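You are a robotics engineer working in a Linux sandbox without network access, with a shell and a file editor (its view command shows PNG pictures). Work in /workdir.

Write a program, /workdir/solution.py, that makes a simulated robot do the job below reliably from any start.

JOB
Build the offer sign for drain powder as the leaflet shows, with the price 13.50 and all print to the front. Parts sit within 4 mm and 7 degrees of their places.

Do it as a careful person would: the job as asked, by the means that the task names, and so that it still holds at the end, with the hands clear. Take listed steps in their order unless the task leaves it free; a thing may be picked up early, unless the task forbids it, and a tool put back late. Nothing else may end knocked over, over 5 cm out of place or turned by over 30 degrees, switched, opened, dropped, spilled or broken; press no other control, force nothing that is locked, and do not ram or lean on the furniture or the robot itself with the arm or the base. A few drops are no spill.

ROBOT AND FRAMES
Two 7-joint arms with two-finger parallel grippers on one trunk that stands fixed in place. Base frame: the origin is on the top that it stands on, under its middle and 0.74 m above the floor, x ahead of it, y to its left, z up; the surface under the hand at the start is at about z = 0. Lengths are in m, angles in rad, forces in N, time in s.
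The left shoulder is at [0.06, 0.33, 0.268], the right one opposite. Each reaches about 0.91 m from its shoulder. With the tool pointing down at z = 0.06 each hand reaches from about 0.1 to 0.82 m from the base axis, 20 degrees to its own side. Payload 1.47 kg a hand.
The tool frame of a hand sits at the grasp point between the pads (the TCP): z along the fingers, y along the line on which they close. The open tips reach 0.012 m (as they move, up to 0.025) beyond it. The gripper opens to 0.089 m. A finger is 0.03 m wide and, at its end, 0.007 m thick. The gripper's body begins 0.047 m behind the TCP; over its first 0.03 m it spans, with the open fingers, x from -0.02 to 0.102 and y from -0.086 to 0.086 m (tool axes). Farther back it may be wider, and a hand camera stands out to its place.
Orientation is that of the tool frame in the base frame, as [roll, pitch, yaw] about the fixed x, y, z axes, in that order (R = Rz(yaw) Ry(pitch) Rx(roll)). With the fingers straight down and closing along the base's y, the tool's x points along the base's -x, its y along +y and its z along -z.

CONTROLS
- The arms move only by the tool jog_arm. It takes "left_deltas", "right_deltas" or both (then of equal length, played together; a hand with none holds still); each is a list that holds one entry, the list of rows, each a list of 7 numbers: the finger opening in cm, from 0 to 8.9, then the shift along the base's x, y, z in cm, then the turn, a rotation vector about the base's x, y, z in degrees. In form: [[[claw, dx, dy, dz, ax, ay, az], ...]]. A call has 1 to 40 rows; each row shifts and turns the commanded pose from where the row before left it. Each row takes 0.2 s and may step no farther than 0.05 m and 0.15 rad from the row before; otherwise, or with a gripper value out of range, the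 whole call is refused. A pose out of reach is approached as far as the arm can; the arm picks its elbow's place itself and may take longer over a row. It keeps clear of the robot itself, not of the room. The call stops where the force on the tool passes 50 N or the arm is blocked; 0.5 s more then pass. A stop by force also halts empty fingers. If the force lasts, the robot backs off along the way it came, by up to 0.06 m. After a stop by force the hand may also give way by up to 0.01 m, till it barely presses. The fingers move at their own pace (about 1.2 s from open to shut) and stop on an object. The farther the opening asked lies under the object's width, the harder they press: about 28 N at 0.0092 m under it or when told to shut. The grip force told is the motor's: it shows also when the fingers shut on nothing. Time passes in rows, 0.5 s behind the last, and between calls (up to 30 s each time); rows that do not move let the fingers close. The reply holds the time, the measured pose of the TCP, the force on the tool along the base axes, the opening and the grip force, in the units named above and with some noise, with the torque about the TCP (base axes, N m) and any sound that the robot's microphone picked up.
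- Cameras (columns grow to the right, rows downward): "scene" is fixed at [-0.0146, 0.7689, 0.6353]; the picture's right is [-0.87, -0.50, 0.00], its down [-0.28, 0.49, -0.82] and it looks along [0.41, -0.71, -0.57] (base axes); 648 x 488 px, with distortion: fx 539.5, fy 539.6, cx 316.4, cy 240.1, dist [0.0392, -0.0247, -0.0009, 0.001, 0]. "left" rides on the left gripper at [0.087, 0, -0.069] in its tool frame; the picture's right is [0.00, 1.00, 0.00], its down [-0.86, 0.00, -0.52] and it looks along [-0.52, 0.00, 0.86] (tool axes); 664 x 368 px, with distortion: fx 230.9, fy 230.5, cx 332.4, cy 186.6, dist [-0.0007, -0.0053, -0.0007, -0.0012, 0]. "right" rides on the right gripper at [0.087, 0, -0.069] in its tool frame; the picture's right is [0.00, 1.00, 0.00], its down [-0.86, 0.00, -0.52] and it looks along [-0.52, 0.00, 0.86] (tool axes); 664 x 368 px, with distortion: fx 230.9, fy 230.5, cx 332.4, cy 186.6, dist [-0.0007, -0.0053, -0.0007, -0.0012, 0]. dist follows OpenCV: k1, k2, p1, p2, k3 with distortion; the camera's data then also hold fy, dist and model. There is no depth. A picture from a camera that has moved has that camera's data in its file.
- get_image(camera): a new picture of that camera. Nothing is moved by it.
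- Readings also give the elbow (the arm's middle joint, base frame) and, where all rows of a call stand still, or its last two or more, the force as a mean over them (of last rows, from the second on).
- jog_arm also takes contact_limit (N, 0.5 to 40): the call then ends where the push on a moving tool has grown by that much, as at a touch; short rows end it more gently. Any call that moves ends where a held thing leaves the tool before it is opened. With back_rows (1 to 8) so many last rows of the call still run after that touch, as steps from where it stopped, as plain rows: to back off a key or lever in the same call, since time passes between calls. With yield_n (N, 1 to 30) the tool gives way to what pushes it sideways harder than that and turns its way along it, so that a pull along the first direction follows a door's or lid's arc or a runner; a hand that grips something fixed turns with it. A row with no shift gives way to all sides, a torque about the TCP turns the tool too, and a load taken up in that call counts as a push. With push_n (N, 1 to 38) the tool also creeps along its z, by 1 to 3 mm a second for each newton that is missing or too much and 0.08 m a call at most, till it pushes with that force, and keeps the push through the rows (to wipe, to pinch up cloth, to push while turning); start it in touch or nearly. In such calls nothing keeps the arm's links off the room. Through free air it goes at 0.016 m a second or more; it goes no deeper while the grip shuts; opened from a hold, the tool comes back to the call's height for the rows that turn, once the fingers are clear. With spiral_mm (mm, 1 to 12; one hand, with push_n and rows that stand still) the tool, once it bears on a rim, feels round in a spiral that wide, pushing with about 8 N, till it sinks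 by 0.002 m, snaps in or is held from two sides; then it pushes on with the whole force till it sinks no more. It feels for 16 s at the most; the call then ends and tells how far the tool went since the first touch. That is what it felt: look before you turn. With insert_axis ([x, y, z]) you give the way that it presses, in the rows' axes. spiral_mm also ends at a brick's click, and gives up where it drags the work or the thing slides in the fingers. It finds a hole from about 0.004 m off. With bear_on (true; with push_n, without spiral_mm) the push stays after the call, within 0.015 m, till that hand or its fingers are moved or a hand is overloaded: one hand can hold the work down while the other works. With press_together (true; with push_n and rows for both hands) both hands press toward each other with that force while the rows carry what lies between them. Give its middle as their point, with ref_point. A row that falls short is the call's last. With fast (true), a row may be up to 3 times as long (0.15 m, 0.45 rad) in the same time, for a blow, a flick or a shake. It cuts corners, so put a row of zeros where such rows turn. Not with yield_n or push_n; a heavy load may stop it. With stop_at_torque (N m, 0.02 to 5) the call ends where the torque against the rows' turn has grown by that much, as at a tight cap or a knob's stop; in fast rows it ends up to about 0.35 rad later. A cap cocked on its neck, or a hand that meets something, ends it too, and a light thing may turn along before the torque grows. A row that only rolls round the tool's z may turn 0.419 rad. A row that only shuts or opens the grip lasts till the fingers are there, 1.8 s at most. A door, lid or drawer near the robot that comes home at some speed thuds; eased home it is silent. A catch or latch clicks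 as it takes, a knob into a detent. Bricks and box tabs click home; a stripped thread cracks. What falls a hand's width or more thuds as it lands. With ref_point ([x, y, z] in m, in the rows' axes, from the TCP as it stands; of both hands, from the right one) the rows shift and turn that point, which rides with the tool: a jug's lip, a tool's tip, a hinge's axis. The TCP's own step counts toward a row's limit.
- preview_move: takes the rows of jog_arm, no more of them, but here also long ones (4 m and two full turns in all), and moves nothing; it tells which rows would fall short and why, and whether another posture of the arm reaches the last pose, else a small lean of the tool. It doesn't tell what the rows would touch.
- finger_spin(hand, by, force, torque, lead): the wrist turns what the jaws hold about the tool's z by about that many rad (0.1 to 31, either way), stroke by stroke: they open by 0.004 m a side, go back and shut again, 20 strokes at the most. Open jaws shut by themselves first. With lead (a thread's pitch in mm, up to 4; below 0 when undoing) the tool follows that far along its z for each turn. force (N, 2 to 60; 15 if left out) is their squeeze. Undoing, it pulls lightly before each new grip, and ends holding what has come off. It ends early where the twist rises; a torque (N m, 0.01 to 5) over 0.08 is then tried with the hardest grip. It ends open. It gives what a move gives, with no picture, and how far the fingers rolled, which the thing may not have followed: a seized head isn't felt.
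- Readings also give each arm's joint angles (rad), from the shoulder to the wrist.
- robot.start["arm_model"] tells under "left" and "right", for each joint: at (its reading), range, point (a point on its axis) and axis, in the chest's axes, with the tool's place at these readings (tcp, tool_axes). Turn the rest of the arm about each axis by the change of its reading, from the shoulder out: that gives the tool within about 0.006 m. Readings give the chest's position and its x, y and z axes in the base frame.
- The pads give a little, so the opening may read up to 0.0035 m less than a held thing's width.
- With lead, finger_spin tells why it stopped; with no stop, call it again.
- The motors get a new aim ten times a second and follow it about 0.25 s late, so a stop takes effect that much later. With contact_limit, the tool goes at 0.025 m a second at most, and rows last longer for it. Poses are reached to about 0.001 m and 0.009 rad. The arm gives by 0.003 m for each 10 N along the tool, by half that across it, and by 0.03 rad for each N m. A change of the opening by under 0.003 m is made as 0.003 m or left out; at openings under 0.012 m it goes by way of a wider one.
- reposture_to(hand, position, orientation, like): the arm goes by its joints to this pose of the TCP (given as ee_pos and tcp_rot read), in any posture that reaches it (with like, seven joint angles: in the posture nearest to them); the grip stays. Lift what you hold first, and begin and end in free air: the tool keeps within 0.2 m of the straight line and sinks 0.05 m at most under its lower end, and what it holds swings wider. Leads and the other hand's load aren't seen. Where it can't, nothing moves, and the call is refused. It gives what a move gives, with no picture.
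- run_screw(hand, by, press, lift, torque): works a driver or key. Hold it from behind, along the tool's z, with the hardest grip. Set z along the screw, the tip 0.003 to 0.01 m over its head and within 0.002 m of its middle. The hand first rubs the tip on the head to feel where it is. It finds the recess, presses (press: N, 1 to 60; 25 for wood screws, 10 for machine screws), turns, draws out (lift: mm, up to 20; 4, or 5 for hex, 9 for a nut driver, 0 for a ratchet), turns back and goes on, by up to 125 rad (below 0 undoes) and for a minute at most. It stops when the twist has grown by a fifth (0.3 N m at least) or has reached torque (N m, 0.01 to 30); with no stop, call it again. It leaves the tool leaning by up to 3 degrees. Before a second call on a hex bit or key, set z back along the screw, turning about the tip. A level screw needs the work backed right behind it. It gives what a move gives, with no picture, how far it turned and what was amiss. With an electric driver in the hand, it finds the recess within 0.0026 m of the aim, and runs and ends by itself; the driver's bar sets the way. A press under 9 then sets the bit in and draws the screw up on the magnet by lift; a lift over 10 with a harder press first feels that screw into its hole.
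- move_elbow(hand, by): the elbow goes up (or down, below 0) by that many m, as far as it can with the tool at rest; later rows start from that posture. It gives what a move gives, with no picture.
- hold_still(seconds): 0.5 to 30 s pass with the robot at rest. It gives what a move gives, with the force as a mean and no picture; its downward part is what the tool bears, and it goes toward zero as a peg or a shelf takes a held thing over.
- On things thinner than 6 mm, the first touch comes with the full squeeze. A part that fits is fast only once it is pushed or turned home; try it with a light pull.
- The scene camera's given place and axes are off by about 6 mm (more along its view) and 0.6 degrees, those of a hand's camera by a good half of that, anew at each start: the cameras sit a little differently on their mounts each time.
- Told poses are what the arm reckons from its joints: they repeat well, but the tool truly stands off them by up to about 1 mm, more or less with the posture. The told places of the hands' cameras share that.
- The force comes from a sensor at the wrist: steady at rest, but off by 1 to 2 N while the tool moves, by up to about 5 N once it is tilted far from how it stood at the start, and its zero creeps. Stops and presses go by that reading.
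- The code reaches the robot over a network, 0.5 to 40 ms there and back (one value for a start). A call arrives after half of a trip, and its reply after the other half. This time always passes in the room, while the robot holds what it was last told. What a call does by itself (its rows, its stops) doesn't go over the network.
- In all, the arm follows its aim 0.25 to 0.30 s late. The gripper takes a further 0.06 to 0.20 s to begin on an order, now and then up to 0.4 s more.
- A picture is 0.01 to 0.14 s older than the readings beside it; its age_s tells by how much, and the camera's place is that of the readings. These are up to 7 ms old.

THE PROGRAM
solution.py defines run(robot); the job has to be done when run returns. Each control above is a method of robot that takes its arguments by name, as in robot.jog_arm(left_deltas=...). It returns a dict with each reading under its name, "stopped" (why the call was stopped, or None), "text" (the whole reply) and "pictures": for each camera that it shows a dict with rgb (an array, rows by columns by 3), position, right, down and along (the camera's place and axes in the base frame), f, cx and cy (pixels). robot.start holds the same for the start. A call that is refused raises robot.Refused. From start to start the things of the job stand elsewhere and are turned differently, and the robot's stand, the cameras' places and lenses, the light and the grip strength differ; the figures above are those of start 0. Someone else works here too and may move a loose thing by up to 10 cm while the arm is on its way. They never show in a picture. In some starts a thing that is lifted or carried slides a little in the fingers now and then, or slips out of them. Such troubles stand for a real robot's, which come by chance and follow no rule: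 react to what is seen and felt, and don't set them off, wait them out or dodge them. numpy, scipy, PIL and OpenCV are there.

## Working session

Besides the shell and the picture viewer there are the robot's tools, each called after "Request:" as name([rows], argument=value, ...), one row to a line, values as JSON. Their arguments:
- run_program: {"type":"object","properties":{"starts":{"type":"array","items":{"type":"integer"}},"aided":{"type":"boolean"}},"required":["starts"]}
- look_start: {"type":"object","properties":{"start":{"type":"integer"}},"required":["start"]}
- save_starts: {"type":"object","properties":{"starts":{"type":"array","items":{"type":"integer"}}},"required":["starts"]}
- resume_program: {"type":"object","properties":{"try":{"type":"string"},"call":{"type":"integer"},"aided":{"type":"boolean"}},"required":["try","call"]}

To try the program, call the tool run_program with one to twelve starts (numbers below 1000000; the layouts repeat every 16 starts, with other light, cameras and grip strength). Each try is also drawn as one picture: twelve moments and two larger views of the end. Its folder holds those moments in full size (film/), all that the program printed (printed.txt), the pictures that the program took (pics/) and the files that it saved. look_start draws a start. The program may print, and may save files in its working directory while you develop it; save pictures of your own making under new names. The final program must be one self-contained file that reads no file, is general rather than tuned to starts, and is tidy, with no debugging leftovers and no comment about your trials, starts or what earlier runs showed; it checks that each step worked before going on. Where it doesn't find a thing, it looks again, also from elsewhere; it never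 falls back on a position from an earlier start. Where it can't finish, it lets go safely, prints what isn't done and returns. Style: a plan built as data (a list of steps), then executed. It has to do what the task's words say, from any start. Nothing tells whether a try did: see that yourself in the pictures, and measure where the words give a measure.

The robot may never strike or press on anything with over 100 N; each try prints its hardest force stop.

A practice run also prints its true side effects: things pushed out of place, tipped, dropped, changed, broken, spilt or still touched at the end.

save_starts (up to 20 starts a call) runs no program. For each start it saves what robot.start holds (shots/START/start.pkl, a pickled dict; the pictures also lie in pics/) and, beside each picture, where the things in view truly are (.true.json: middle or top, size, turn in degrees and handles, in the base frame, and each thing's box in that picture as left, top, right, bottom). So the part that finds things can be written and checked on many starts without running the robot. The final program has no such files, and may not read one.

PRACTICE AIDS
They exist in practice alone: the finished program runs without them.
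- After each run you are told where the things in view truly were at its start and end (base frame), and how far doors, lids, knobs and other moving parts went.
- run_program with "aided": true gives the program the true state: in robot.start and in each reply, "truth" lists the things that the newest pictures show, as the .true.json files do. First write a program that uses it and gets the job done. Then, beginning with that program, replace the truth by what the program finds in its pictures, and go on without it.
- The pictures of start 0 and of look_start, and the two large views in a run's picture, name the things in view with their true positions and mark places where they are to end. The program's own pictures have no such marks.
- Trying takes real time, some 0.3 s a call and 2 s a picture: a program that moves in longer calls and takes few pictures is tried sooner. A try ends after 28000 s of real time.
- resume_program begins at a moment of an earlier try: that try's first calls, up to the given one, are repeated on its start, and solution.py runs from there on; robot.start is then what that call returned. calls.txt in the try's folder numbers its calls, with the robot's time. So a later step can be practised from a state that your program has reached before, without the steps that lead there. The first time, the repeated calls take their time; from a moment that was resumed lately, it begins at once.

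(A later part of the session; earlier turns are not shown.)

```bash
cd /workdir; cat dev/p3_vision.py
```

```text
# ---------------------------------------------------------------- pictures

def ramp(values, low, high):
    return np.clip((values - low) / (high - low), 0, 1)


def lookup(image, pixels):
    """An image's values between its pixels, for any array of (column, row)."""
    flat = pixels.reshape(-1, 2).astype(np.float32)
    count = len(flat)
    flat = np.vstack([flat, np.zeros((-count % 1000 or 1000, 2), np.float32)]).reshape(-1, 1000, 2)
    values = cv2.remap(image, flat, None, cv2.INTER_LINEAR, borderMode=cv2.BORDER_REPLICATE)
    return values.reshape(-1, *image.shape[2:])[:count].reshape(pixels.shape[:-1] + image.shape[2:])


class Shot:
    """A picture of a hand's camera, in colours relative to the table's, and the robot at that time."""

    def __init__(self, picture, arm):
        self.lens, self.arm = picture, arm
        axes = np.transpose([picture[name] for name in ("right", "down", "along")])
        self.told = frame(picture["position"], Rotation.from_matrix(axes).as_rotvec())
        self.drift = np.eye(4)
        self.tools = {each: each.pose for each in arm.rig.arms.values()}
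        self.robot = [block for each in self.tools for block in each.blocks()
                      if distances(self.told[None, :3, 3], [block])[0] > 0.01] + TRUNK
        self.image = cv2.GaussianBlur(picture["rgb"].astype(np.float32), (0, 0), 0.6)
        self.white = self._table_colour()
        self.image /= self.white

    def _table_colour(self):
        spots = np.mgrid[0:0.55:0.01, -0.6:0.6:0.01, 0:1].reshape(3, -1).T
        pixels, seen = self.sight(spots)
        weights = np.linalg.norm(spots[seen] - self.camera[:3, 3], axis=1) ** -2.0
        colours = lookup(self.image, pixels[seen]) + 1
        plain = colours.max(axis=1) < 1.5 * colours.min(axis=1)
        order = np.flatnonzero(plain)[colours[plain].sum(axis=1).argsort()]
        share = np.cumsum(weights[order]) / max(weights[order].sum(), 1e-9)
        usual = colours[order[(share > 0.5) & (share < 0.8)]]
        return np.median(usual if len(usual) else self.image.reshape(-1, 3) + 1, axis=0)

    @property
    def camera(self):
        return self.told @ self.arm.mount @ self.drift

    def pose_of(self, thing):
        """Where a body or a hand was when the picture was taken."""
        if isinstance(thing, Arm):
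            return self.tools[thing]
        return thing.place if thing.parent is None else self.pose_of(thing.parent) @ thing.place

    def project(self, points):
        """Pixels and depths of points."""
        local = apply(inverse(self.camera), points)
        depth = local[..., 2]
        x, y = (np.clip(local[..., k] / np.maximum(depth, 1e-3), -2.5, 2.5) for k in (0, 1))
        k1, k2, p1, p2, k3 = self.lens.get("dist", np.zeros(5))
        r2 = x * x + y * y
        radial = 1 + r2 * (k1 + r2 * (k2 + r2 * k3))
        bent_x = x * radial + 2 * p1 * x * y + p2 * (r2 + 2 * x * x)
        bent_y = y * radial + p1 * (r2 + 2 * y * y) + 2 * p2 * x * y
        pixels = np.stack([self.lens["f"] * bent_x + self.lens["cx"],
                           self.lens.get("fy", self.lens["f"]) * bent_y + self.lens["cy"]], axis=-1)
        return pixels, np.where(r2 < 4.5, depth, -1.0)

    def sight(self, points, bodies=()):
        """Pixels of points, and which of them the picture shows past the robot and these bodies."""
        pixels, depth = self.project(points)
        rows, columns = self.image.shape[:2]
        seen = (depth > 0.02) & (pixels > 4).all(axis=1) & (pixels < (columns - 5, rows - 24)).all(axis=1)
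        blocks = self.robot + [block for body in bodies for block in body.blocks(self.pose_of(body))]
        seen[seen] = ~hidden(self.camera[:3, 3], points[seen], blocks)
        return pixels, seen


class Trace(NamedTuple):
    """Points on a body's edges, and where a picture shows those edges."""
    shot: Shot
    body: Body
    points: np.ndarray
    normals: np.ndarray
    found: np.ndarray
    lengths: np.ndarray
    strengths: np.ndarray
    axes: np.ndarray

    def errors(self):
        pixels = self.shot.project(apply(self.shot.pose_of(self.body), self.points))[0]
        return ((pixels - self.found) * self.normals).sum(axis=1)

    def matched(self):
        """For each point, the length of edge that the picture bears out, in pixels."""
        return self.lengths * (np.abs(self.errors()) < 1) * ramp(self.strengths, 0, 0.3)


def trace(shot, body, bodies, reach):
    """Searches across a body's edges, so many pixels far, for steps in the picture."""
    pose = shot.pose_of(body)
    start, end, *faces = body.edges.transpose(1, 0, 2)
    view = apply(inverse(pose), shot.camera[:3, 3]) - (start + end) / 2
    distance = np.linalg.norm(view, axis=1)
    least, most = np.sort([(view * face).sum(axis=1) / distance for face in faces], axis=0)
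    clear = ((most > 0.03) & (least < 0.03)) | ((least > 0.25) & (reach < 2))
    length = np.linalg.norm(end - start, axis=1)
    pixel = distance / shot.lens["f"]
    counts = np.where(clear & (length > 4 * pixel), np.maximum((length / pixel - 4) // 3, 1), 0).astype(int)
    edge = np.repeat(np.arange(len(counts)), counts)
    rank = np.arange(len(edge)) - np.repeat(np.cumsum(counts) - counts, counts) - (counts[edge] - 1) / 2
    stride = (3 * pixel / length)[edge, None] * (end - start)[edge]
    points = (start + end)[edge] / 2 + rank[:, None] * stride

    pixels, seen = shot.sight(apply(pose, points), bodies)
    points, pixels = points[seen], pixels[seen]
    along = shot.project(apply(pose, points + stride[seen]))[0] - pixels
    lengths = np.linalg.norm(along, axis=1) + 1e-9
    along /= lengths[:, None]
    normals = along[:, ::-1] * (1, -1)
    offsets = np.arange(-reach - 0.75, reach + 0.8, 0.25)
    probes = (pixels[:, None, None] + offsets[:, None, None] * normals[:, None, None]
              + np.array([-1, 0, 1])[:, None] * along[:, None, None])
    profiles = lookup(shot.image, probes).mean(axis=2)
    steps, offsets = np.linalg.norm(profiles[:, 4:] - profiles[:, :-4], axis=2), offsets[3:-3]
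    before, here, after = steps[:, :-2], steps[:, 1:-1], steps[:, 2:]
    peaks = np.where((here > before) & (here >= after), here * np.exp(-(offsets / reach) ** 2), 0)
    best = np.arange(len(points)), peaks.argmax(axis=1)
    bend = np.minimum(before[best] - 2 * here[best] + after[best], -1e-6)
    shifts = offsets[best[1]] + np.clip(0.125 * (before[best] - after[best]) / bend, -0.25, 0.25)
    strengths = np.where(peaks[best] > 0, ramp(here[best], 0.025, 0.13), 0)
    return Trace(shot, body, points, normals, pixels + shifts[:, None] * normals, lengths, strengths,
                 np.abs(stride[seen]).argmax(axis=1))


class Unknown:
    """A pose that a fit may change: owner.name, by about these amounts along and about its own axes."""

    def __init__(self, owner, name, millimetres, degrees, anchor=None):
        self.owner, self.name = owner, name
        self.spread = np.r_[np.ones(3) * millimetres / 1000, np.ones(3) * np.radians(degrees)] + 1e-6
        self.anchor = self.value if anchor is None else anchor

    @property
    def value(self):
        return getattr(self.owner, self.name)

    def axes(self, shot, body):
        """Its frame in the room and the way it shifts the body in the shot; None if it doesn't."""
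        if isinstance(self.owner, Body):
            return (shot.pose_of(self.owner), 1) if body.rides_on(self.owner) else None
        return (shot.camera, -1) if self.owner in (shot, shot.arm) else None


def fit(shots, traced, unknowns, bodies, reaches):
    """Changes the unknowns till the traced bodies' edges lie on the steps in the pictures."""
    stiffness = np.concatenate([unknown.spread for unknown in unknowns]) ** -2.0
    for reach in reaches:
        traces = [trace(shot, body, bodies, reach) for shot in shots for body in traced]
        for _ in range(3):
            strays = np.concatenate([twist(inverse(each.anchor) @ each.value) for each in unknowns])
            matrix, pull = np.diag(stiffness), -stiffness * strays
            for each in traces:
                shot, errors = each.shot, each.errors()
                weights = (each.strengths ** 2 * np.minimum(each.lengths / 3, 1) / 0.6
                           / (1 + (errors / max(0.35, reach / 4)) ** 2))
                points = apply(shot.pose_of(each.body), each.points)
                local = apply(inverse(shot.camera), points)
                inward = -(each.normals * local[:, :2]).sum(axis=1) / local[:, 2]
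                gradient = (np.c_[each.normals, inward] * shot.lens["f"] / local[:, 2:]) @ shot.camera[:3, :3].T
                slopes = np.zeros((len(points), len(stiffness)))
                for k, unknown in enumerate(unknowns):
                    if found := unknown.axes(shot, each.body):
                        pose, sign = found
                        moments = np.cross(points - pose[:3, 3], gradient)
                        slopes[:, 6 * k:6 * k + 6] = sign * np.c_[gradient @ pose[:3, :3], moments @ pose[:3, :3]]
                matrix += slopes.T @ (weights[:, None] * slopes)
                pull -= slopes.T @ (weights * errors)
            for unknown, step in zip(unknowns, np.linalg.solve(matrix, pull).reshape(-1, 6)):
                setattr(unknown.owner, unknown.name, unknown.value @ frame(step[:3], step[3:]))


def outline_match(shots, body, bodies):
    """The share of a body's outline that the pictures bear out, and its length in view, in pixels."""
    traces = [trace(shot, body, bodies, 2) for shot in shots]
    in_view = sum(each.lengths.sum() for each in traces)
    return sum(each.matched().sum() for each in traces) / max(in_view, 1), in_view


def least_match(shot, traced, bodies):
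    """The share of the outlines that a picture bears out: of the edges along or across, whichever is less."""
    traces = [trace(shot, body, bodies, 2) for body in traced]
    matched, lengths, axes = map(np.concatenate, zip(*[(each.matched(), each.lengths, each.axes) for each in traces]))
    return min(matched[axes == axis].sum() / (lengths[axes == axis].sum() + 3) for axis in (0, 1))


def surface_colours(shot, body, bodies):
    """Colours at spots on a body's faces, the area of each in pixels, and its box's colour."""
    spots, areas, names = [], [], []
    grid = np.mgrid[-0.75:0.76:0.25, -0.75:0.76:0.25].reshape(2, -1).T
    for box in body.boxes:
        pose, half = box.block(shot.pose_of(body))
        view = apply(inverse(pose), shot.camera[:3, 3])
        for axis in range(3):
            face = np.insert(grid, axis, np.sign(view[axis]), axis=1) * half
            height = max(abs(view[axis]) - half[axis], 0)
            area = 4 * np.delete(half, axis).prod() / len(grid) * shot.lens["f"] ** 2
            spots.append(apply(pose, face))
            areas.append(area * height / np.linalg.norm(view - face, axis=1) ** 3)
            names += [box.colour] * len(grid)
    pixels, seen = shot.sight(np.vstack(spots), bodies)
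    return lookup(shot.image, pixels[seen]), np.concatenate(areas)[seen], np.array(names)[seen]


def likeness(colours, name):
    """From 0 to 1, how well colours go by a name."""
    light = colours.mean(axis=-1)
    red, green, blue = np.moveaxis(np.log(colours + 0.02), -1, 0)
    warm, sunny = red - green, green - blue
    plain = ramp(np.abs(warm), 0.5, 0.25) * ramp(np.abs(sunny), 0.5, 0.25)
    if name == "red":
        return ramp(warm, 0.3, 0.6) * ramp(sunny - warm, 0, -0.3)
    if name == "yellow":
        return ramp(np.maximum(warm, sunny), 0.25, 0.5)
    if name == "printed":
        return ramp(np.abs(warm + 0.03), 0.06, 0.14)
    if name == "dark":
        return plain * ramp(light, 0.7, 0.55)
    if name == "table":
        return plain * ramp(light, 0.55, 0.72) * ramp(light, 1.27, 1.15)
    return plain * ramp(light, 0.45, 0.62)


def colour_match(shots, body, bodies):
    """How well the pictures show a body's colours where it is thought to be; a half if it is unseen."""
    colours, areas, names = map(np.concatenate, zip(*[surface_colours(shot, body, bodies) for shot in shots]))
    matches = []
    for name in {box.colour for box in body.boxes}:
        weights = np.minimum(areas[names == name], 10)
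        matches.append((weights @ likeness(colours[names == name], name) + 2.5) / (weights.sum() + 5))
    return min(matches)


CELL = 0.004
FIELD = np.moveaxis(np.mgrid[-0.1:0.7:CELL, -0.76:0.76:CELL], 0, -1)


def plan_view(shots, height, colour, bodies):
    """Maps of a level plane: how well each cell is seen, and that times a colour, bare table and sharp steps."""
    spots = np.insert(FIELD.reshape(-1, 2), 2, height, axis=1)
    maps = np.zeros((4, len(spots)), np.float32)
    for shot in shots:
        pixels, seen = shot.sight(spots, bodies)
        view = shot.camera[:3, 3] - spots[seen]
        weights = (view[:, 2] / np.linalg.norm(view, axis=1)) ** 3
        colours = lookup(shot.image, pixels)
        green = np.log(colours[:, 1] + 0.05).reshape(FIELD.shape[:2])
        steps = ramp(np.hypot(*np.gradient(green)).ravel()[seen], 0.07, 0.25)
        maps[:, seen] += weights * [np.ones(len(view)), likeness(colours[seen], colour),
                                    likeness(colours[seen], "table"), steps]
    taken = [TRUNK[1]] + [body.blocks()[0] for body in bodies if body.parent is None]
    maps[:, distances(spots * (1, 1, 0) + (0, 0, 0.01), taken) < 0.012] = 0
    return maps.reshape(-1, *FIELD.shape[:2])


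def candidates(shots, body, bodies, count):
    """The poses, up to a half turn, where the table shows the most of a patch like the body's foot."""
    foot = body.boxes[0]
    weight, coloured, bare, steps = plan_view(shots, foot.top, foot.colour, bodies)
    yaws = np.radians(np.arange(0, 180, 5))
    span = int(np.hypot(foot.width, foot.depth) / 2 / CELL) + 6
    dx, dy = np.mgrid[-span:span + 1, -span:span + 1] * CELL
    scores = np.ones((len(yaws), *weight.shape), np.float32)
    for score, yaw in zip(scores, yaws):
        outside = np.maximum(np.abs(dx * np.cos(yaw) + dy * np.sin(yaw)) - foot.width / 2,
                             np.abs(dy * np.cos(yaw) - dx * np.sin(yaw)) - foot.depth / 2)
        for region, wanted, power in [(outside < 0, 0.3 * coloured + 0.7 * (weight - bare), 3),
                                      ((outside > 0) & (outside < 0.014), bare, 1),
                                      (np.abs(outside) < 0.7 * CELL, steps, 1)]:
            kernel = np.float32(region / region.sum())
            score *= (cv2.filter2D(wanted, -1, kernel) / (cv2.filter2D(weight, -1, kernel) + 0.04)) ** power
    poses, least = [], max(0.02, 0.3 * scores.max())
    for _ in range(count):
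        turn, row, column = np.unravel_index(scores.argmax(), scores.shape)
        if scores[turn, row, column] > least:
            poses.append(frame((*FIELD[row, column], 0), (0, 0, yaws[turn])))
        scores[:, np.linalg.norm(FIELD - FIELD[row, column], axis=2) < 0.02] = 0
    return poses


def seek_leaflet(shots, bodies):
    """The block of a sheet, facing the robot, that covers the most printed paper; None if there is too little."""
    cell = 0.0125
    grid = np.moveaxis(np.mgrid[0.01:0.25:0.02, 0:0.95:cell, -0.8:0.8:cell], 0, -1)[..., [1, 2, 0]]
    printed, brush = np.zeros(grid.shape), np.ones((25, 25))
    for shot in shots:
        light = np.log(shot.image[..., 1] + 0.1)
        ink = cv2.morphologyEx(light, cv2.MORPH_BLACKHAT, brush)
        paper = ramp(light + ink, 0.1, 0.2) * cv2.dilate(ramp(ink, 0.15, 0.4), brush)
        pixels, seen = shot.sight(grid.reshape(-1, 3), bodies)
        weights = seen * (lookup(paper, pixels) - 0.3) / np.maximum(shot.project(grid)[1].ravel(), 0.2) ** 3
        printed += (grid - shot.camera[:3, 3]) * weights.reshape(*grid.shape[:3], 1) / len(shots)
    best, block = 0.4, None
    for yaw in np.radians(np.arange(-135, -44, 3)):
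        sheet, scores = frame(turn=(0, 0, yaw)) @ SHEET_LEAN, 0
        for layer, up in zip(printed @ sheet[:3, 1], grid[:, 0, 0, 2] / sheet[2, 2]):
            line = apply(sheet, np.linspace((-SHEET.width / 2, 0, up), (SHEET.width / 2, 0, up), 100))
            kernel = np.histogram2d(*line[:, :2].T, 45, [(-22.5 * cell, 22.5 * cell)] * 2)[0] / 100 / len(grid)
            scores = scores + cv2.filter2D(layer, -1, kernel, borderType=cv2.BORDER_CONSTANT)
        if scores.max() > best:
            foot = grid[0].reshape(-1, 3)[scores.argmax()] * (1, 1, 0)
            best, block = scores.max(), SHEET.block(frame(foot) @ sheet)
    return block


def slide_misfits(before, after, part, slides):
    """How unlike two pictures show the top of a thin part in the fingers, had it sunk by each of these lengths."""
    width, _, height = part.size
    near = np.sign(apply(inverse(after.pose_of(part)), after.camera[:3, 3])[0])
    corner = np.array([near * min(width / 2, 0.04), 0, height])
    line = np.vstack([np.linspace((-near * width / 2, 0, height), corner, 60),
                      np.linspace(corner, corner - (0, 0, 0.015 * (width < 0.08)), 20)])
    misfits = np.zeros(len(slides))
    for aside in (-0.001, 0, 0.001):
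        points = line + (0, aside, 0)
        pixels = before.project(apply(before.pose_of(part), points))[0]
        sunk = after.project(apply(after.pose_of(part), points - slides[:, None, None] * (0, 0, 1)))[0]
        weights = np.linalg.norm(np.gradient(pixels, axis=0), axis=1) * (pixels[:, 1] < len(before.image) - 28)
        change = (np.log(lookup(after.image, sunk) * after.white + 10)
                  - np.log(lookup(before.image, pixels) * before.white + 10))
        change -= np.clip(np.median(change[:, weights > 0], axis=1, keepdims=True), -0.25, 0.25)
        misfits += np.minimum(np.abs(change).mean(axis=2), 0.5) @ weights
    return misfits


def bridge_contrast(shots, head, bodies):
    """How much lighter the middle of the head's front row is than that of its slotted back row."""
    spots = np.array([(x, y, head.boxes[0].top) for y in (TILE_ROW, CARD_ROW) for x in (-0.003, 0, 0.003)])
    contrast = 0.0
    for shot in shots:
        pixels, seen = shot.sight(apply(shot.pose_of(head), spots), bodies)
        if seen.all():
            front, back = lookup(shot.image, pixels)[:, 0].reshape(2, 3).mean(axis=1)
            contrast += np.log((front + 0.02) / (back + 0.02))
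    return contrast


GLYPHS = """
    ..####.. ...##... .#####.. .#####.. .######. ######## ..####..
    .##..##. ..###... .#...##. .#...##. .##..... ......## .##..##.
    .##..##. ...##... .....##. .....##. .##..... .....##. .##..##.
    ##....## ...##... .....##. .....##. .#####.. .....##. .##..##.
    ##....## ...##... ....##.. ..####.. .....##. ....##.. ..####..
    ##....## ...##... ....##.. .....##. ......## ....##.. .##..##.
    ##....## ...##... ...##... ......## ......## ...##... ##....##
    .##..##. ...##... ..##.... ......## ......## ...##... ##....##
    .##..##. ...##... .##..... .#...##. .#...##. ..##.... .##..##.
    ..####.. ..####.. .######. .#####.. .#####.. ..##.... ..####..
"""
FIGURES = "0123578"
LEGIBLE = 0.45


def standardised(patch):
    """A patch of print without its shading from top to bottom, scaled to unit length."""
    rows = np.arange(len(patch))
    patch = patch - np.polyval(np.polyfit(rows, patch.mean(axis=1), 1), rows)[:, None]
    return np.float32(patch / (np.linalg.norm(patch) + 1e-9))


def figure_scores(shot, tile, bodies):
    """How like each of the figures a tile's front is; None if the picture doesn't show it well."""
    pose = shot.pose_of(tile)
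    z, x = np.mgrid[0.0635:0.018:-0.001, -0.0135:0.014:0.001]
    pixels, seen = shot.sight(apply(pose, np.c_[x.ravel(), np.full(x.size, -0.0026), z.ravel()]), bodies)
    pixels = pixels.reshape(*x.shape, 2)
    if seen.mean() < 0.9 or cv2.contourArea(np.float32(pixels[[0, 0, -1, -1], [0, -1, -1, 0]])) < 120:
        return None
    ink = -np.log(lookup(shot.image, pixels)[..., 1] + 0.05)
    cells = np.array([[[mark == "#" for mark in row] for row in line.split()] for line in GLYPHS.split("\n")[1:-1]])
    scores = []
    for glyph in np.float32(cells.transpose(1, 0, 2)):
        shape = standardised(cv2.GaussianBlur(cv2.resize(glyph, (22, 40)), (0, 0), 1.5))
        scores.append(max((standardised(ink[row:row + 40, column:column + 22]) * shape).sum()
                          for row in range(7) for column in range(7)))
    return np.array(scores)
```

```bash
cd /workdir; cat dev/p3b_fallen.py dev/p3c_scene.py; cat dev/debug.py
```

```text
# ---------------------------------------------------------------- fallen parts

WAYS = np.radians(np.arange(0, 180, 22.5))
RESTS = Rotation.from_rotvec([(0, 0, 0), (np.pi / 2, 0, 0), (0, np.pi / 2, 0)])


def strange_steps(shot, colour, bodies, fixtures):
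    """Maps, one for each of the WAYS, of the sharp steps beside a colour that no known thing accounts for;
    and a map of where known things leave room for any."""
    rows, columns = shot.image.shape[:2]
    down, right = np.mgrid[0:rows:2, 0:columns:2].reshape(2, -1)
    rays = np.c_[right - shot.lens["cx"], down - shot.lens["cy"], np.full(len(down), shot.lens["f"])]
    eye, rays = shot.camera[:3, 3], rays @ shot.camera[:3, :3].T
    ground = eye + rays * eye[2] / np.maximum(-rays[:, 2:], 1)
    blocks = [box.block(body.pose) for body in bodies for box in body.boxes if box.colour != "dark"]
    free = (distances(ground, [TABLE]) < 0.001) & (down < rows - 24)
    free[free] = ~hidden(eye, ground[free], [*blocks, *fixtures, *shot.robot])
    free = cv2.resize(np.uint8(free).reshape((rows + 1) // 2, -1), (columns, rows), interpolation=cv2.INTER_NEAREST)
    for body in bodies:
        pixels = np.int32(shot.project(apply(body.pose, trace(shot, body, bodies, 1.5).points))[0].round())
        free[pixels[:, 1], pixels[:, 0]] = 0
    free = cv2.erode(free, np.ones((5, 5)), borderValue=0)
    slope_down, slope_right = np.gradient(shot.image - cv2.GaussianBlur(shot.image, (0, 0), 2.5), axis=(0, 1))
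    doubled = ((slope_right + 1j * slope_down) ** 2).mean(axis=2)
    slope = np.abs(doubled) ** 0.5
    steps = (ramp(slope, 0.008, 0.025) * (slope > 0.6 * cv2.dilate(slope, np.ones((7, 7)))) * free
             * cv2.dilate(np.float32(likeness(shot.image, colour)), np.ones((5, 5))))
    return np.float32([steps * np.maximum(np.cos(np.angle(doubled) - 2 * way), 0) ** 3 for way in WAYS]), free


def outline_sums(shot, maps, part, turns, middles):
    """For many poses of a part, the sum along its outline of maps, one for each of the WAYS."""
    start, end, *faces = part.edges[:12].transpose(1, 0, 2)
    start, end = start - part.middle, end - part.middle
    view = np.einsum("nij,ni->nj", turns, shot.camera[:3, 3] - middles)[:, None] - (start + end) / 2
    poses, edges = np.nonzero(((view * faces[0]).sum(axis=2) > 0) != ((view * faces[1]).sum(axis=2) > 0))
    first, last = (shot.project(np.einsum("nij,nj->ni", turns[poses], corners[edges]) + middles[poses])[0]
                   for corners in (start, end))
    along = last - first
    ways = np.int32(np.round(np.arctan2(-along[:, 0], along[:, 1]) / WAYS[1])) % len(WAYS)
    pixels = np.int32(first[:, None] + np.linspace(0.06, 0.94, 8)[:, None] * along[:, None] + 0.5)
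    pixels = np.clip(pixels, 0, np.array(maps.shape[:0:-1]) - 1)
    means = maps[ways[:, None], pixels[..., 1], pixels[..., 0]].mean(axis=1)
    return np.bincount(poses, means * np.linalg.norm(along, axis=1), len(turns))


def resting_guesses(shots, steps, part, chance, count=60000):
    """Random turns and middles of a part at rest, mostly where two pictures or more show steps."""
    spots, crowding = np.insert(FIELD.reshape(-1, 2), 2, 0.015, axis=1), []
    for shot, maps in zip(shots, steps):
        pixels, seen = shot.sight(spots)
        marks = np.float32(lookup(maps.max(axis=0), pixels) * seen).reshape(FIELD.shape[:2])
        crowding.append(cv2.GaussianBlur(marks, (0, 0), part.size.max() / 4 / CELL).ravel())
    odds = np.float64(np.sort(crowding, axis=0)[-2]) ** 2 + 1e-12
    leans = Rotation.from_rotvec(chance.normal(0, 0.3, (count, 3)) * chance.random((count, 1)) ** 2)
    yaws = Rotation.from_rotvec(chance.uniform(0, np.pi, (count, 1)) * (0, 0, 1))
    turns = (leans * yaws * RESTS[chance.choice(3, count, p=(0.2, 0.6, 0.2))]).as_matrix()
    middles = chance.choice(spots, count, p=odds / odds.sum())
    middles[:, 2] = np.abs(turns[:, 2]) @ part.size / 2 + chance.choice((0, 0, 0.016, 0.028), count)
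    return turns, middles


def fallen_poses(shots, part, bodies, fixtures):
    """Poses, however turned, in which a part's outline follows the most of the steps that nothing accounts for."""
    chance = np.random.default_rng(0)
    steps, rooms = zip(*[strange_steps(shot, part.boxes[0].colour, bodies, fixtures) for shot in shots])
    turns, middles = resting_guesses(shots, steps, part, chance)
    for blur, kept in [(4, 600), (3, 400), (2, 300), (1.5, 200), (1, 100), (0.7, 12)]:
        brush, scores = np.ones((2 * int(blur / 1.4) + 1,) * 2), 0
        for shot, maps, room in zip(shots, steps, rooms):
            wide = np.array([cv2.GaussianBlur(cv2.dilate(each, brush), (0, 0), 0.7 * blur) for each in maps])
            scores = scores + outline_sums(shot, wide - 0.12 * room, part, turns, middles)
        order = np.argsort(-scores)
        kinds = np.c_[middles / 0.012, 2.5 * np.abs(turns).reshape(-1, 9)][order].round()
        order = np.repeat(order[np.sort(np.unique(kinds, axis=0, return_index=True)[1])[:kept]], 12000 // kept)
        leaders = np.diff(order, prepend=-1) != 0
        stir = chance.normal(0, 0.0012 * blur, (len(order), 6)) * ~leaders[:, None]
        turns = Rotation.from_rotvec(2.5 * stir[:, 3:] / part.size.max()).as_matrix() @ turns[order]
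        middles = middles[order] + stir[:, :3]
        middles[:, 2] = np.maximum(middles[:, 2], np.abs(turns[:, 2]) @ part.size / 2)
    return [frame(middle, turn) @ frame(-part.middle)
            for middle, turn in zip(middles[leaders], Rotation.from_matrix(turns[leaders]).as_rotvec())]


def print_contrast(shot, part, bodies):
    """How much more print a picture shows high up on a part's front than low down; 0 if it doesn't show that."""
    width, depth, height = part.size
    up, across = np.mgrid[0.1:0.9:31j, -1:1:5j]
    spots = np.stack([np.hstack([0.005 * across, 0.42 * width * across]), np.full((31, 10), -depth / 2 - 1e-4),
                      np.hstack([up, up]) * height], axis=2)
    pose = shot.pose_of(part)
    pixels, seen = shot.sight(apply(pose, spots.reshape(-1, 3)), bodies)
    view = apply(inverse(pose), shot.camera[:3, 3]) - part.middle
    seen = seen.reshape(31, 10)
    if -view[1] < 0.45 * np.linalg.norm(view) or min(seen[:7, :5].mean(), seen[-7:, :5].mean()) < 0.8:
        return 0
    light = np.log(lookup(shot.image[..., 1], pixels) + 0.05).reshape(31, 10)
    ink = np.abs(light - np.median(light[:, 5:][seen[:, 5:]])) * seen
    return ink[-7:, :5].mean() - ink[:7, :5].mean()


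# ---------------------------------------------------------------- the table

WIDE, NARROW = (12, 8, 5, 3, 2), (3, 2, 1.5, 1.5)
FOUND = 0.45


def on_table(body, millimetres=10, degrees=6):
    return Unknown(body, "place", (millimetres, millimetres, 0), (0, 0, degrees))


def near_table(body):
    """Leaves room for the error of the arm that carries the camera."""
    return Unknown(body, "place", (3, 3, 0.7), (0.12, 0.12, 2), levelled(body.place))


def drifts(shots):
    """How far each camera may be from its told place: less once its mount is measured."""
    unknowns = []
    for shot in shots:
        shot.drift = np.eye(4)
        unknowns.append(Unknown(shot, "drift", *((0.4, 0.04) if shot.arm.calibrated else (4, 0.4))))
    return unknowns


class Scene:
    """What is known of the things on the table."""

    def __init__(self):
        self.kit = make_kit()
        self.wobbly = []
        self.leaflet = None

    @property
    def bodies(self):
        return [body for body in self.kit.values() if body.located]

    def blocks(self, but=None):
        """The blocks of all that stands on the table."""
        return [block for body in self.bodies if body is not but and body.root.parent is None
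                for block in body.blocks()]

    def load_of(self, body):
        """The body and all that rides on it."""
        return [each for each in self.kit.values() if each.rides_on(body)]

    def rating(self, shots, body):
        """From 0 to 1, how well the pictures bear out a body with its load."""
        bodies = self.bodies
        outline, in_view = outline_match(shots, body, bodies)
        parts = [colour_match(shots, part, bodies) * (0.5 + 0.5 * outline_match(shots, part, bodies)[0])
                 for part in self.load_of(body) if part is not body]
        return (outline * ramp(in_view, 20, 60) * colour_match(shots, body, bodies)
                * (0.4 + 0.6 * np.mean(parts or [1])))

    def search(self, shots, body):
        """Seeks a body that stands on the table. Returns whether it was found."""
        foot = body.boxes[0]
        turns = 4 if foot.width == foot.depth else 2
        best, best_pose = FOUND, body.place
        body.put(None)
        for pose in candidates(shots, body, self.bodies, 6):
            for turn in range(turns):
                body.put(pose @ frame(turn=(0, 0, 2 * np.pi * turn / turns)))
                fit(shots, [body], [on_table(body), *drifts(shots)], self.bodies, WIDE + NARROW[2:])
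                rating = self.rating(shots, body)
                if body.name == "head":
                    rating *= 1 if bridge_contrast(shots, body, self.bodies) >= 0 else 0.5
                if rating > best:
                    best, best_pose = rating, body.pose
            if best > 0.65:
                break
        body.put(best_pose)
        drifts(shots)
        return best > FOUND

    def search_fallen(self, shots, part, fixtures):
        """Seeks a part that may lie anywhere and any way round. Returns whether it was found."""
        part.put(None)
        bodies = self.bodies
        standing, others = [body for body in bodies if body.parent is None], self.blocks()
        fit(shots, standing, [*(on_table(body, 2, 1) for body in standing), *drifts(shots)], bodies, NARROW)
        best, best_pose = 30, None
        for _ in range(3):
            poses = fallen_poses(shots, part, bodies, fixtures)
            for pose in poses:
                part.put(pose)
                fit(shots, [part], [Unknown(part, "place", 4, 6)], [part, *bodies], (3, 2, *NARROW[1:]))
                match, in_view = outline_match(shots, part, [part, *bodies])
                if (match - 0.65) * in_view > best and distances([apply(part.pose, part.middle)], others)[0] > 0.001:
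                    best, best_pose = (match - 0.65) * in_view, part.pose
            if best_pose is not None:
                break
            fixtures = [*fixtures, *((pose, half + 0.005) for pose, half in part.blocks(poses[0]))]
        part.put(best_pose)
        return best_pose is not None

    def read_print(self, shots, part):
        """Turns a part's pose so that its front and its top agree with its print. Returns whether that was clear."""
        place, turns, contrasts = part.place, [part.about_middle(turn) for turn in np.pi * np.eye(4, 3, -1)], []
        for turn in turns:
            part.place = place @ turn
            contrasts.append(max(print_contrast(shot, part, self.bodies) for shot in shots))
        clear = max(contrasts) > 0.2
        part.place = place @ turns[np.argmax(contrasts) if clear else 0]
        return clear

    def follow_loose(self, shots, part, millimetres, degrees):
        """Fits a part that may have shifted any way by about so much. Returns whether the pictures bear it out."""
        place = part.place
        fit(shots, [part], [Unknown(part, "place", millimetres, degrees)], self.bodies, WIDE[1:] + NARROW[2:])
        if outline_match(shots, part, self.bodies)[0] < 0.5:
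            part.place = place
        return outline_match(shots, part, self.bodies)[0] >= 0.5

    def calibrate(self, shots, reaches=WIDE + NARROW):
        """Measures how the cameras sit on their hands, from several views of the located things."""
        standing = [body for body in self.bodies if body.parent is None]
        arms = list(dict.fromkeys(shot.arm for shot in shots))
        for arm in arms:
            arm.calibrated = True
        mounts = [Unknown(arm, "mount", (3, 3, 6), 0.4, np.eye(4)) for arm in arms]
        fit(shots, standing, [*mounts, *drifts(shots), *map(on_table, standing)], self.bodies, reaches)

    def follow(self, shot, root):
        """Fits a thing that stands on the table to a new picture. Returns whether it is about where it was."""
        bodies, load = self.bodies, self.load_of(root)
        loose = [body for body in self.wobbly if body in load]
        before = [(body, body.place) for body in (root, *loose)]
        fit([shot], [root, *loose], [near_table(root)], bodies, (5, 3, 2))
        unknowns = [near_table(root)] + [Unknown(body, "place", 0.4, (0.6, 0.6, 1.5)) for body in loose]
        fit([shot], [root, *loose], unknowns, bodies, NARROW)
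        if least_match(shot, [root, *loose], bodies) < 0.45:
            for body, place in before:
                body.place = place
        return least_match(shot, [root, *loose], bodies) >= 0.45

    def follow_held(self, shot, part, slide, tilt):
        """Fits a thick part to a picture of the hand that holds it. Returns whether it has moved less than so far."""
        arm, pads, before = part.parent, Body("pads", []), part.pose
        middle = frame(apply(arm.pose, (0, 0, PAD_MIDDLE)) - before[:3, 3]) @ before
        best, found = 0.7, None
        for sunk, turned in itertools.product((0, 0.008, 0.016), (0, 0.15, -0.15)):
            if best < 0.9:
                pads.put(middle @ frame((0, 0, -sunk), (0, turned, 0)), arm)
                part.parent, part.place = pads, inverse(middle) @ before
                fit([shot], [part], [Unknown(pads, "place", (0.3, 0.3, 4), (0.2, 3, 0.2))], [], (16, *WIDE))
                match = outline_match([shot], part, [])[0]
                if match > best:
                    best, found = match, part.pose
        part.put(before if found is None else found, arm)
        change = twist(inverse(before) @ part.pose)
        return found is not None and abs(change[2]) < slide and abs(change[4]) < tilt

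    def has_slid(self, before, after, part):
        """Whether a part sits much lower in the fingers in one picture than in an earlier one."""
        if part.size[1] > 0.02:
            return not self.follow_held(after, part, 0.007, 0.1)
        slides = np.arange(-0.002, 0.05, 0.001)
        misfits = slide_misfits(before, after, part, slides)
        return misfits[slides < 0.009].min() > 0.9 * misfits[slides > 0.015].min()

    def shows(self, shot, part):
        """Whether a picture shows a part, upright or leaning, in the slot where it is thought to be."""
        bodies, place, scores = self.bodies, part.place, []
        for lean in (0, -0.045, 0.045):
            part.place = place @ frame(turn=(lean, 0, 0))
            fit([shot], [part], [Unknown(part, "place", (0.4, 0.4, 0.6), (1, 0.4, 0.5))], bodies, NARROW[1:3])
            outline, in_view = outline_match([shot], part, bodies)
            colour = 0.5 if part.boxes[0].colour in ("white", "metal") else colour_match([shot], part, bodies)
            scores.append((outline + colour) * (in_view > 30))
        part.place = place
        return max(scores) > 1.05

    def shows_front(self, shot, part):
        """The same for a view from the front, in which a tile also has to read right."""
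        if part.name.startswith("figure"):
            scores = figure_scores(shot, part, self.bodies)
            if scores is None or scores[FIGURES.index(part.name[-1])] < max(scores.max(), LEGIBLE):
                return False
        return self.shows(shot, part)

    def rename(self, body, name):
        self.kit[name] = self.kit.pop(body.name)
        body.name = name

    def read_figures(self, shot):
        """Names the tiles after their print. Returns whether that was clear."""
        tiles = self.load_of(self.kit["figure holder"])[1:]
        scores = [figure_scores(shot, tile, self.bodies) for tile in tiles]
        if any(each is None for each in scores):
            return False
        rows, columns = linear_sum_assignment(scores, maximize=True)
        if np.array(scores)[rows, columns].min() < LEGIBLE:
            return False
        for row, column in zip(rows, columns):
            self.rename(tiles[row], f"figure {FIGURES[column]}")
        return True

    def read_cards(self, shot):
        """Names the brown card for drain powder and the blue one for floor cleaner. Returns whether that was clear."""
        cards = [body for body in self.bodies if body.boxes[0].colour == "printed"]
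        warmth = []
        for card in cards:
            colours, areas, _ = surface_colours(shot, card, self.bodies)
            warmth.append(areas @ np.log((colours[:, 0] + 0.02) / (colours[:, 2] + 0.02)) / (areas.sum() + 20))
        if np.ptp(warmth) < 0.25:
            return False
        for k, name in zip(np.argsort(warmth), ("floor cleaner card", "drain powder card")):
            self.rename(cards[k], name)
        return True


# ======== DEBUG
import pickle, time
np.set_printoptions(precision=1, suppress=True, linewidth=200)
TN = {'base': 'sign base', 'head': 'sign head', 'post': 'sign post', **{f'figure {d}': f'figure {w} tile' for d, w in zip('0123578', 'zero one two three five seven eight'.split())}}
import builtins
_print = builtins.print
def log(*a):
    with open('log.txt', 'a') as f: _print(*a, file=f)
def print(*a):
    log(*a)
    t = ' '.join(map(str, a))
    if not t.startswith(('   [', 'Done')): _print(t[:200])
_call = Rig.call
def call(self, control, **a):
    self.n = getattr(self, 'n', 0) + 1
    r = _call(self, control, **a)
    if r.get('stopped'):
        side = a.get('hand') or ('left' if 'left_deltas' in a else 'right')
        print(f'   [{self.n}] {control} STOP {r["stopped"][:75]}', np.array(r.get(f'{side}_wrist_force', [0])), np.array(r[f'{side}_ee_pos']) * 1000, 'w', r[f'{side}_gripper_width'], 't', r['t'])
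    for line in r.get('text', '').split('\n'):
        if 'sound' in line.lower(): print(f'   [{self.n}]', line)
    return r
Rig.call = call
def versus(job, body):
    t = {t['name']: t for t in job.rig.state.get('truth', [])}.get(TN.get(body.name, body.name))
    if not t or not body.located: return ''
    c = apply(body.pose, (0, 0, t['size'][2] / 2))
    return f"{body.name} err {(c - t['centre']) * 1000} yaw {(np.degrees(heading(body.pose)) - t['yaw'] + 90) % 180 - 90:.1f} tilt {t['tilt']}"
_init = Job.__init__
def init(self, robot):
    global JOB
    JOB = self; _init(self, robot); self.rig.n = 0
Job.__init__ = init
_look = Job.look
def look(self, arm):
    s = _look(self, arm)
    ref = lambda p: None if p is None else p.name if isinstance(p, Body) else p.side
    pickle.dump({'pic': s.lens, 'state': {k: v for k, v in self.rig.state.items() if k != 'pictures'}, 'side': arm.side, 'leaflet': self.scene.leaflet,
                 'kit': [(b.name, [tuple(x) for x in b.boxes], [tuple(x) for x in b.slots], ref(b.parent), b.place) for b in self.kit.values()], 'wobbly': [b.name for b in self.scene.wobbly],
                 'mounts': {a.side: (a.mount, a.calibrated) for a in self.arms}}, open(f's{self.rig.n:03d}.pkl', 'wb'))
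    h = self.held_by(arm)
    if h: print(f'   [{self.rig.n}] held', versus(self, h), 'w', arm.width)
    return s
Job.look = look
def wrap(cls, name, say):
    f = getattr(cls, name)
    def g(self, *a, **k):
        r = f(self, *a, **k); t = say(self, r, *a)
        if t: print(f'   [{JOB.rig.n}] {name}', t)
        return r
    setattr(cls, name, g)
_follow = Scene.follow
def follow(self, shot, root):
    p = root.pose; ok = _follow(self, shot, root); tr = [root] + [w for w in self.wobbly if w.root is root]
    print(f'   [{JOB.rig.n}] follow', ok, root.name, 'by', (root.pose - p)[:3, 3] * 1000, f'{least_match(shot, tr, self.bodies):.2f}', *[f'{versus(JOB, b)} |' for b in tr])
    return ok
Scene.follow = follow
wrap(Scene, 'search', lambda s, r, shots, b: f'{r} {b.name} {s.rating(shots, b) if b.located else 0:.2f} {versus(JOB, b)}')
wrap(Scene, 'shows', lambda s, r, shot, b: f'{r} {b.name} {outline_match([shot], b, s.bodies)[0]:.2f} {versus(JOB, b)}')
wrap(Scene, 'shows_front', lambda s, r, shot, b: b.name.startswith('figure') and f'{r} {b.name} {(lambda x: x if x is None else x * 100)(figure_scores(shot, b, s.bodies))}')
wrap(Scene, 'follow_held', lambda s, r, shot, b, *a: f'{r} {outline_match([shot], b, [])[0]:.2f} {versus(JOB, b)}')
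wrap(Scene, 'has_slid', lambda s, r, a, b, part: f'{r} {part.name}')
_approach = Job.approach
def approach(self, arm, part, hold):
    print(f'   [{self.rig.n}] choose_hold {part.name} {arm.side} shift {(hold @ frame((0, 0, PAD_MIDDLE)))[0, 3] * 1000:.0f} pitch {np.degrees(np.arccos(-hold[2, 2])):.0f} x {hold[0, 0]:.0f}')
    return _approach(self, arm, part, hold)
Job.approach = approach
wrap(Job, 'way_out', lambda s, r, *a: f'DRAW {r if r is None else r[:2, 3] * 1000}')
wrap(Job, 'insert', lambda s, r, part, f: f"{((inverse(s.kit[f.host].pose) @ part.pose)[:3, 3] - f.seat) * 1000} t {s.rig.state['t']}")
wrap(Job, 'may_graze_leaflet', lambda s, r, *a: r and s.scene.leaflet is not None and 'GRAZE')
wrap(Job, 'survey', lambda s, r: 'leaflet ' + ('NONE' if s.scene.leaflet is None else f'{s.scene.leaflet[0][:2, 3] * 1000} {np.degrees(heading(s.scene.leaflet[0])):.0f}'))
wrap(Job, 'put_back', lambda s, r, *a: f'PUTBACK {s.pickup.pose[:2, 3] * 1000}')
wrap(Job, 'seek', lambda s, r, arm, part, f: f'SEEK found {part.name} in {part.parent and part.parent.name}')
wrap(Arm, 'can_move', lambda s, r, g: not r and f'CANNOT {s.side} {g[:3, 3] * 1000}')
_swing = Arm.swing
def swing(self, goal, posture):
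    try: _swing(self, goal, posture)
    except NoWay as t:
        print(f'   [{self.rig.n}] NOWAY', self.side, goal[:3, 3] * 1000, goal[:3, 2], str(t)[:150], self.pose[:3, 3] * 1000); raise
    if not self.is_at(goal, 0.003, 0.02): print(f'   [{self.rig.n}] INEXACT', self.side, goal[:3, 3] * 1000, self.pose[:3, 3] * 1000, np.degrees(turn_between(self.pose, goal)), self.rig.state['text'][:200])
Arm.swing = swing
```

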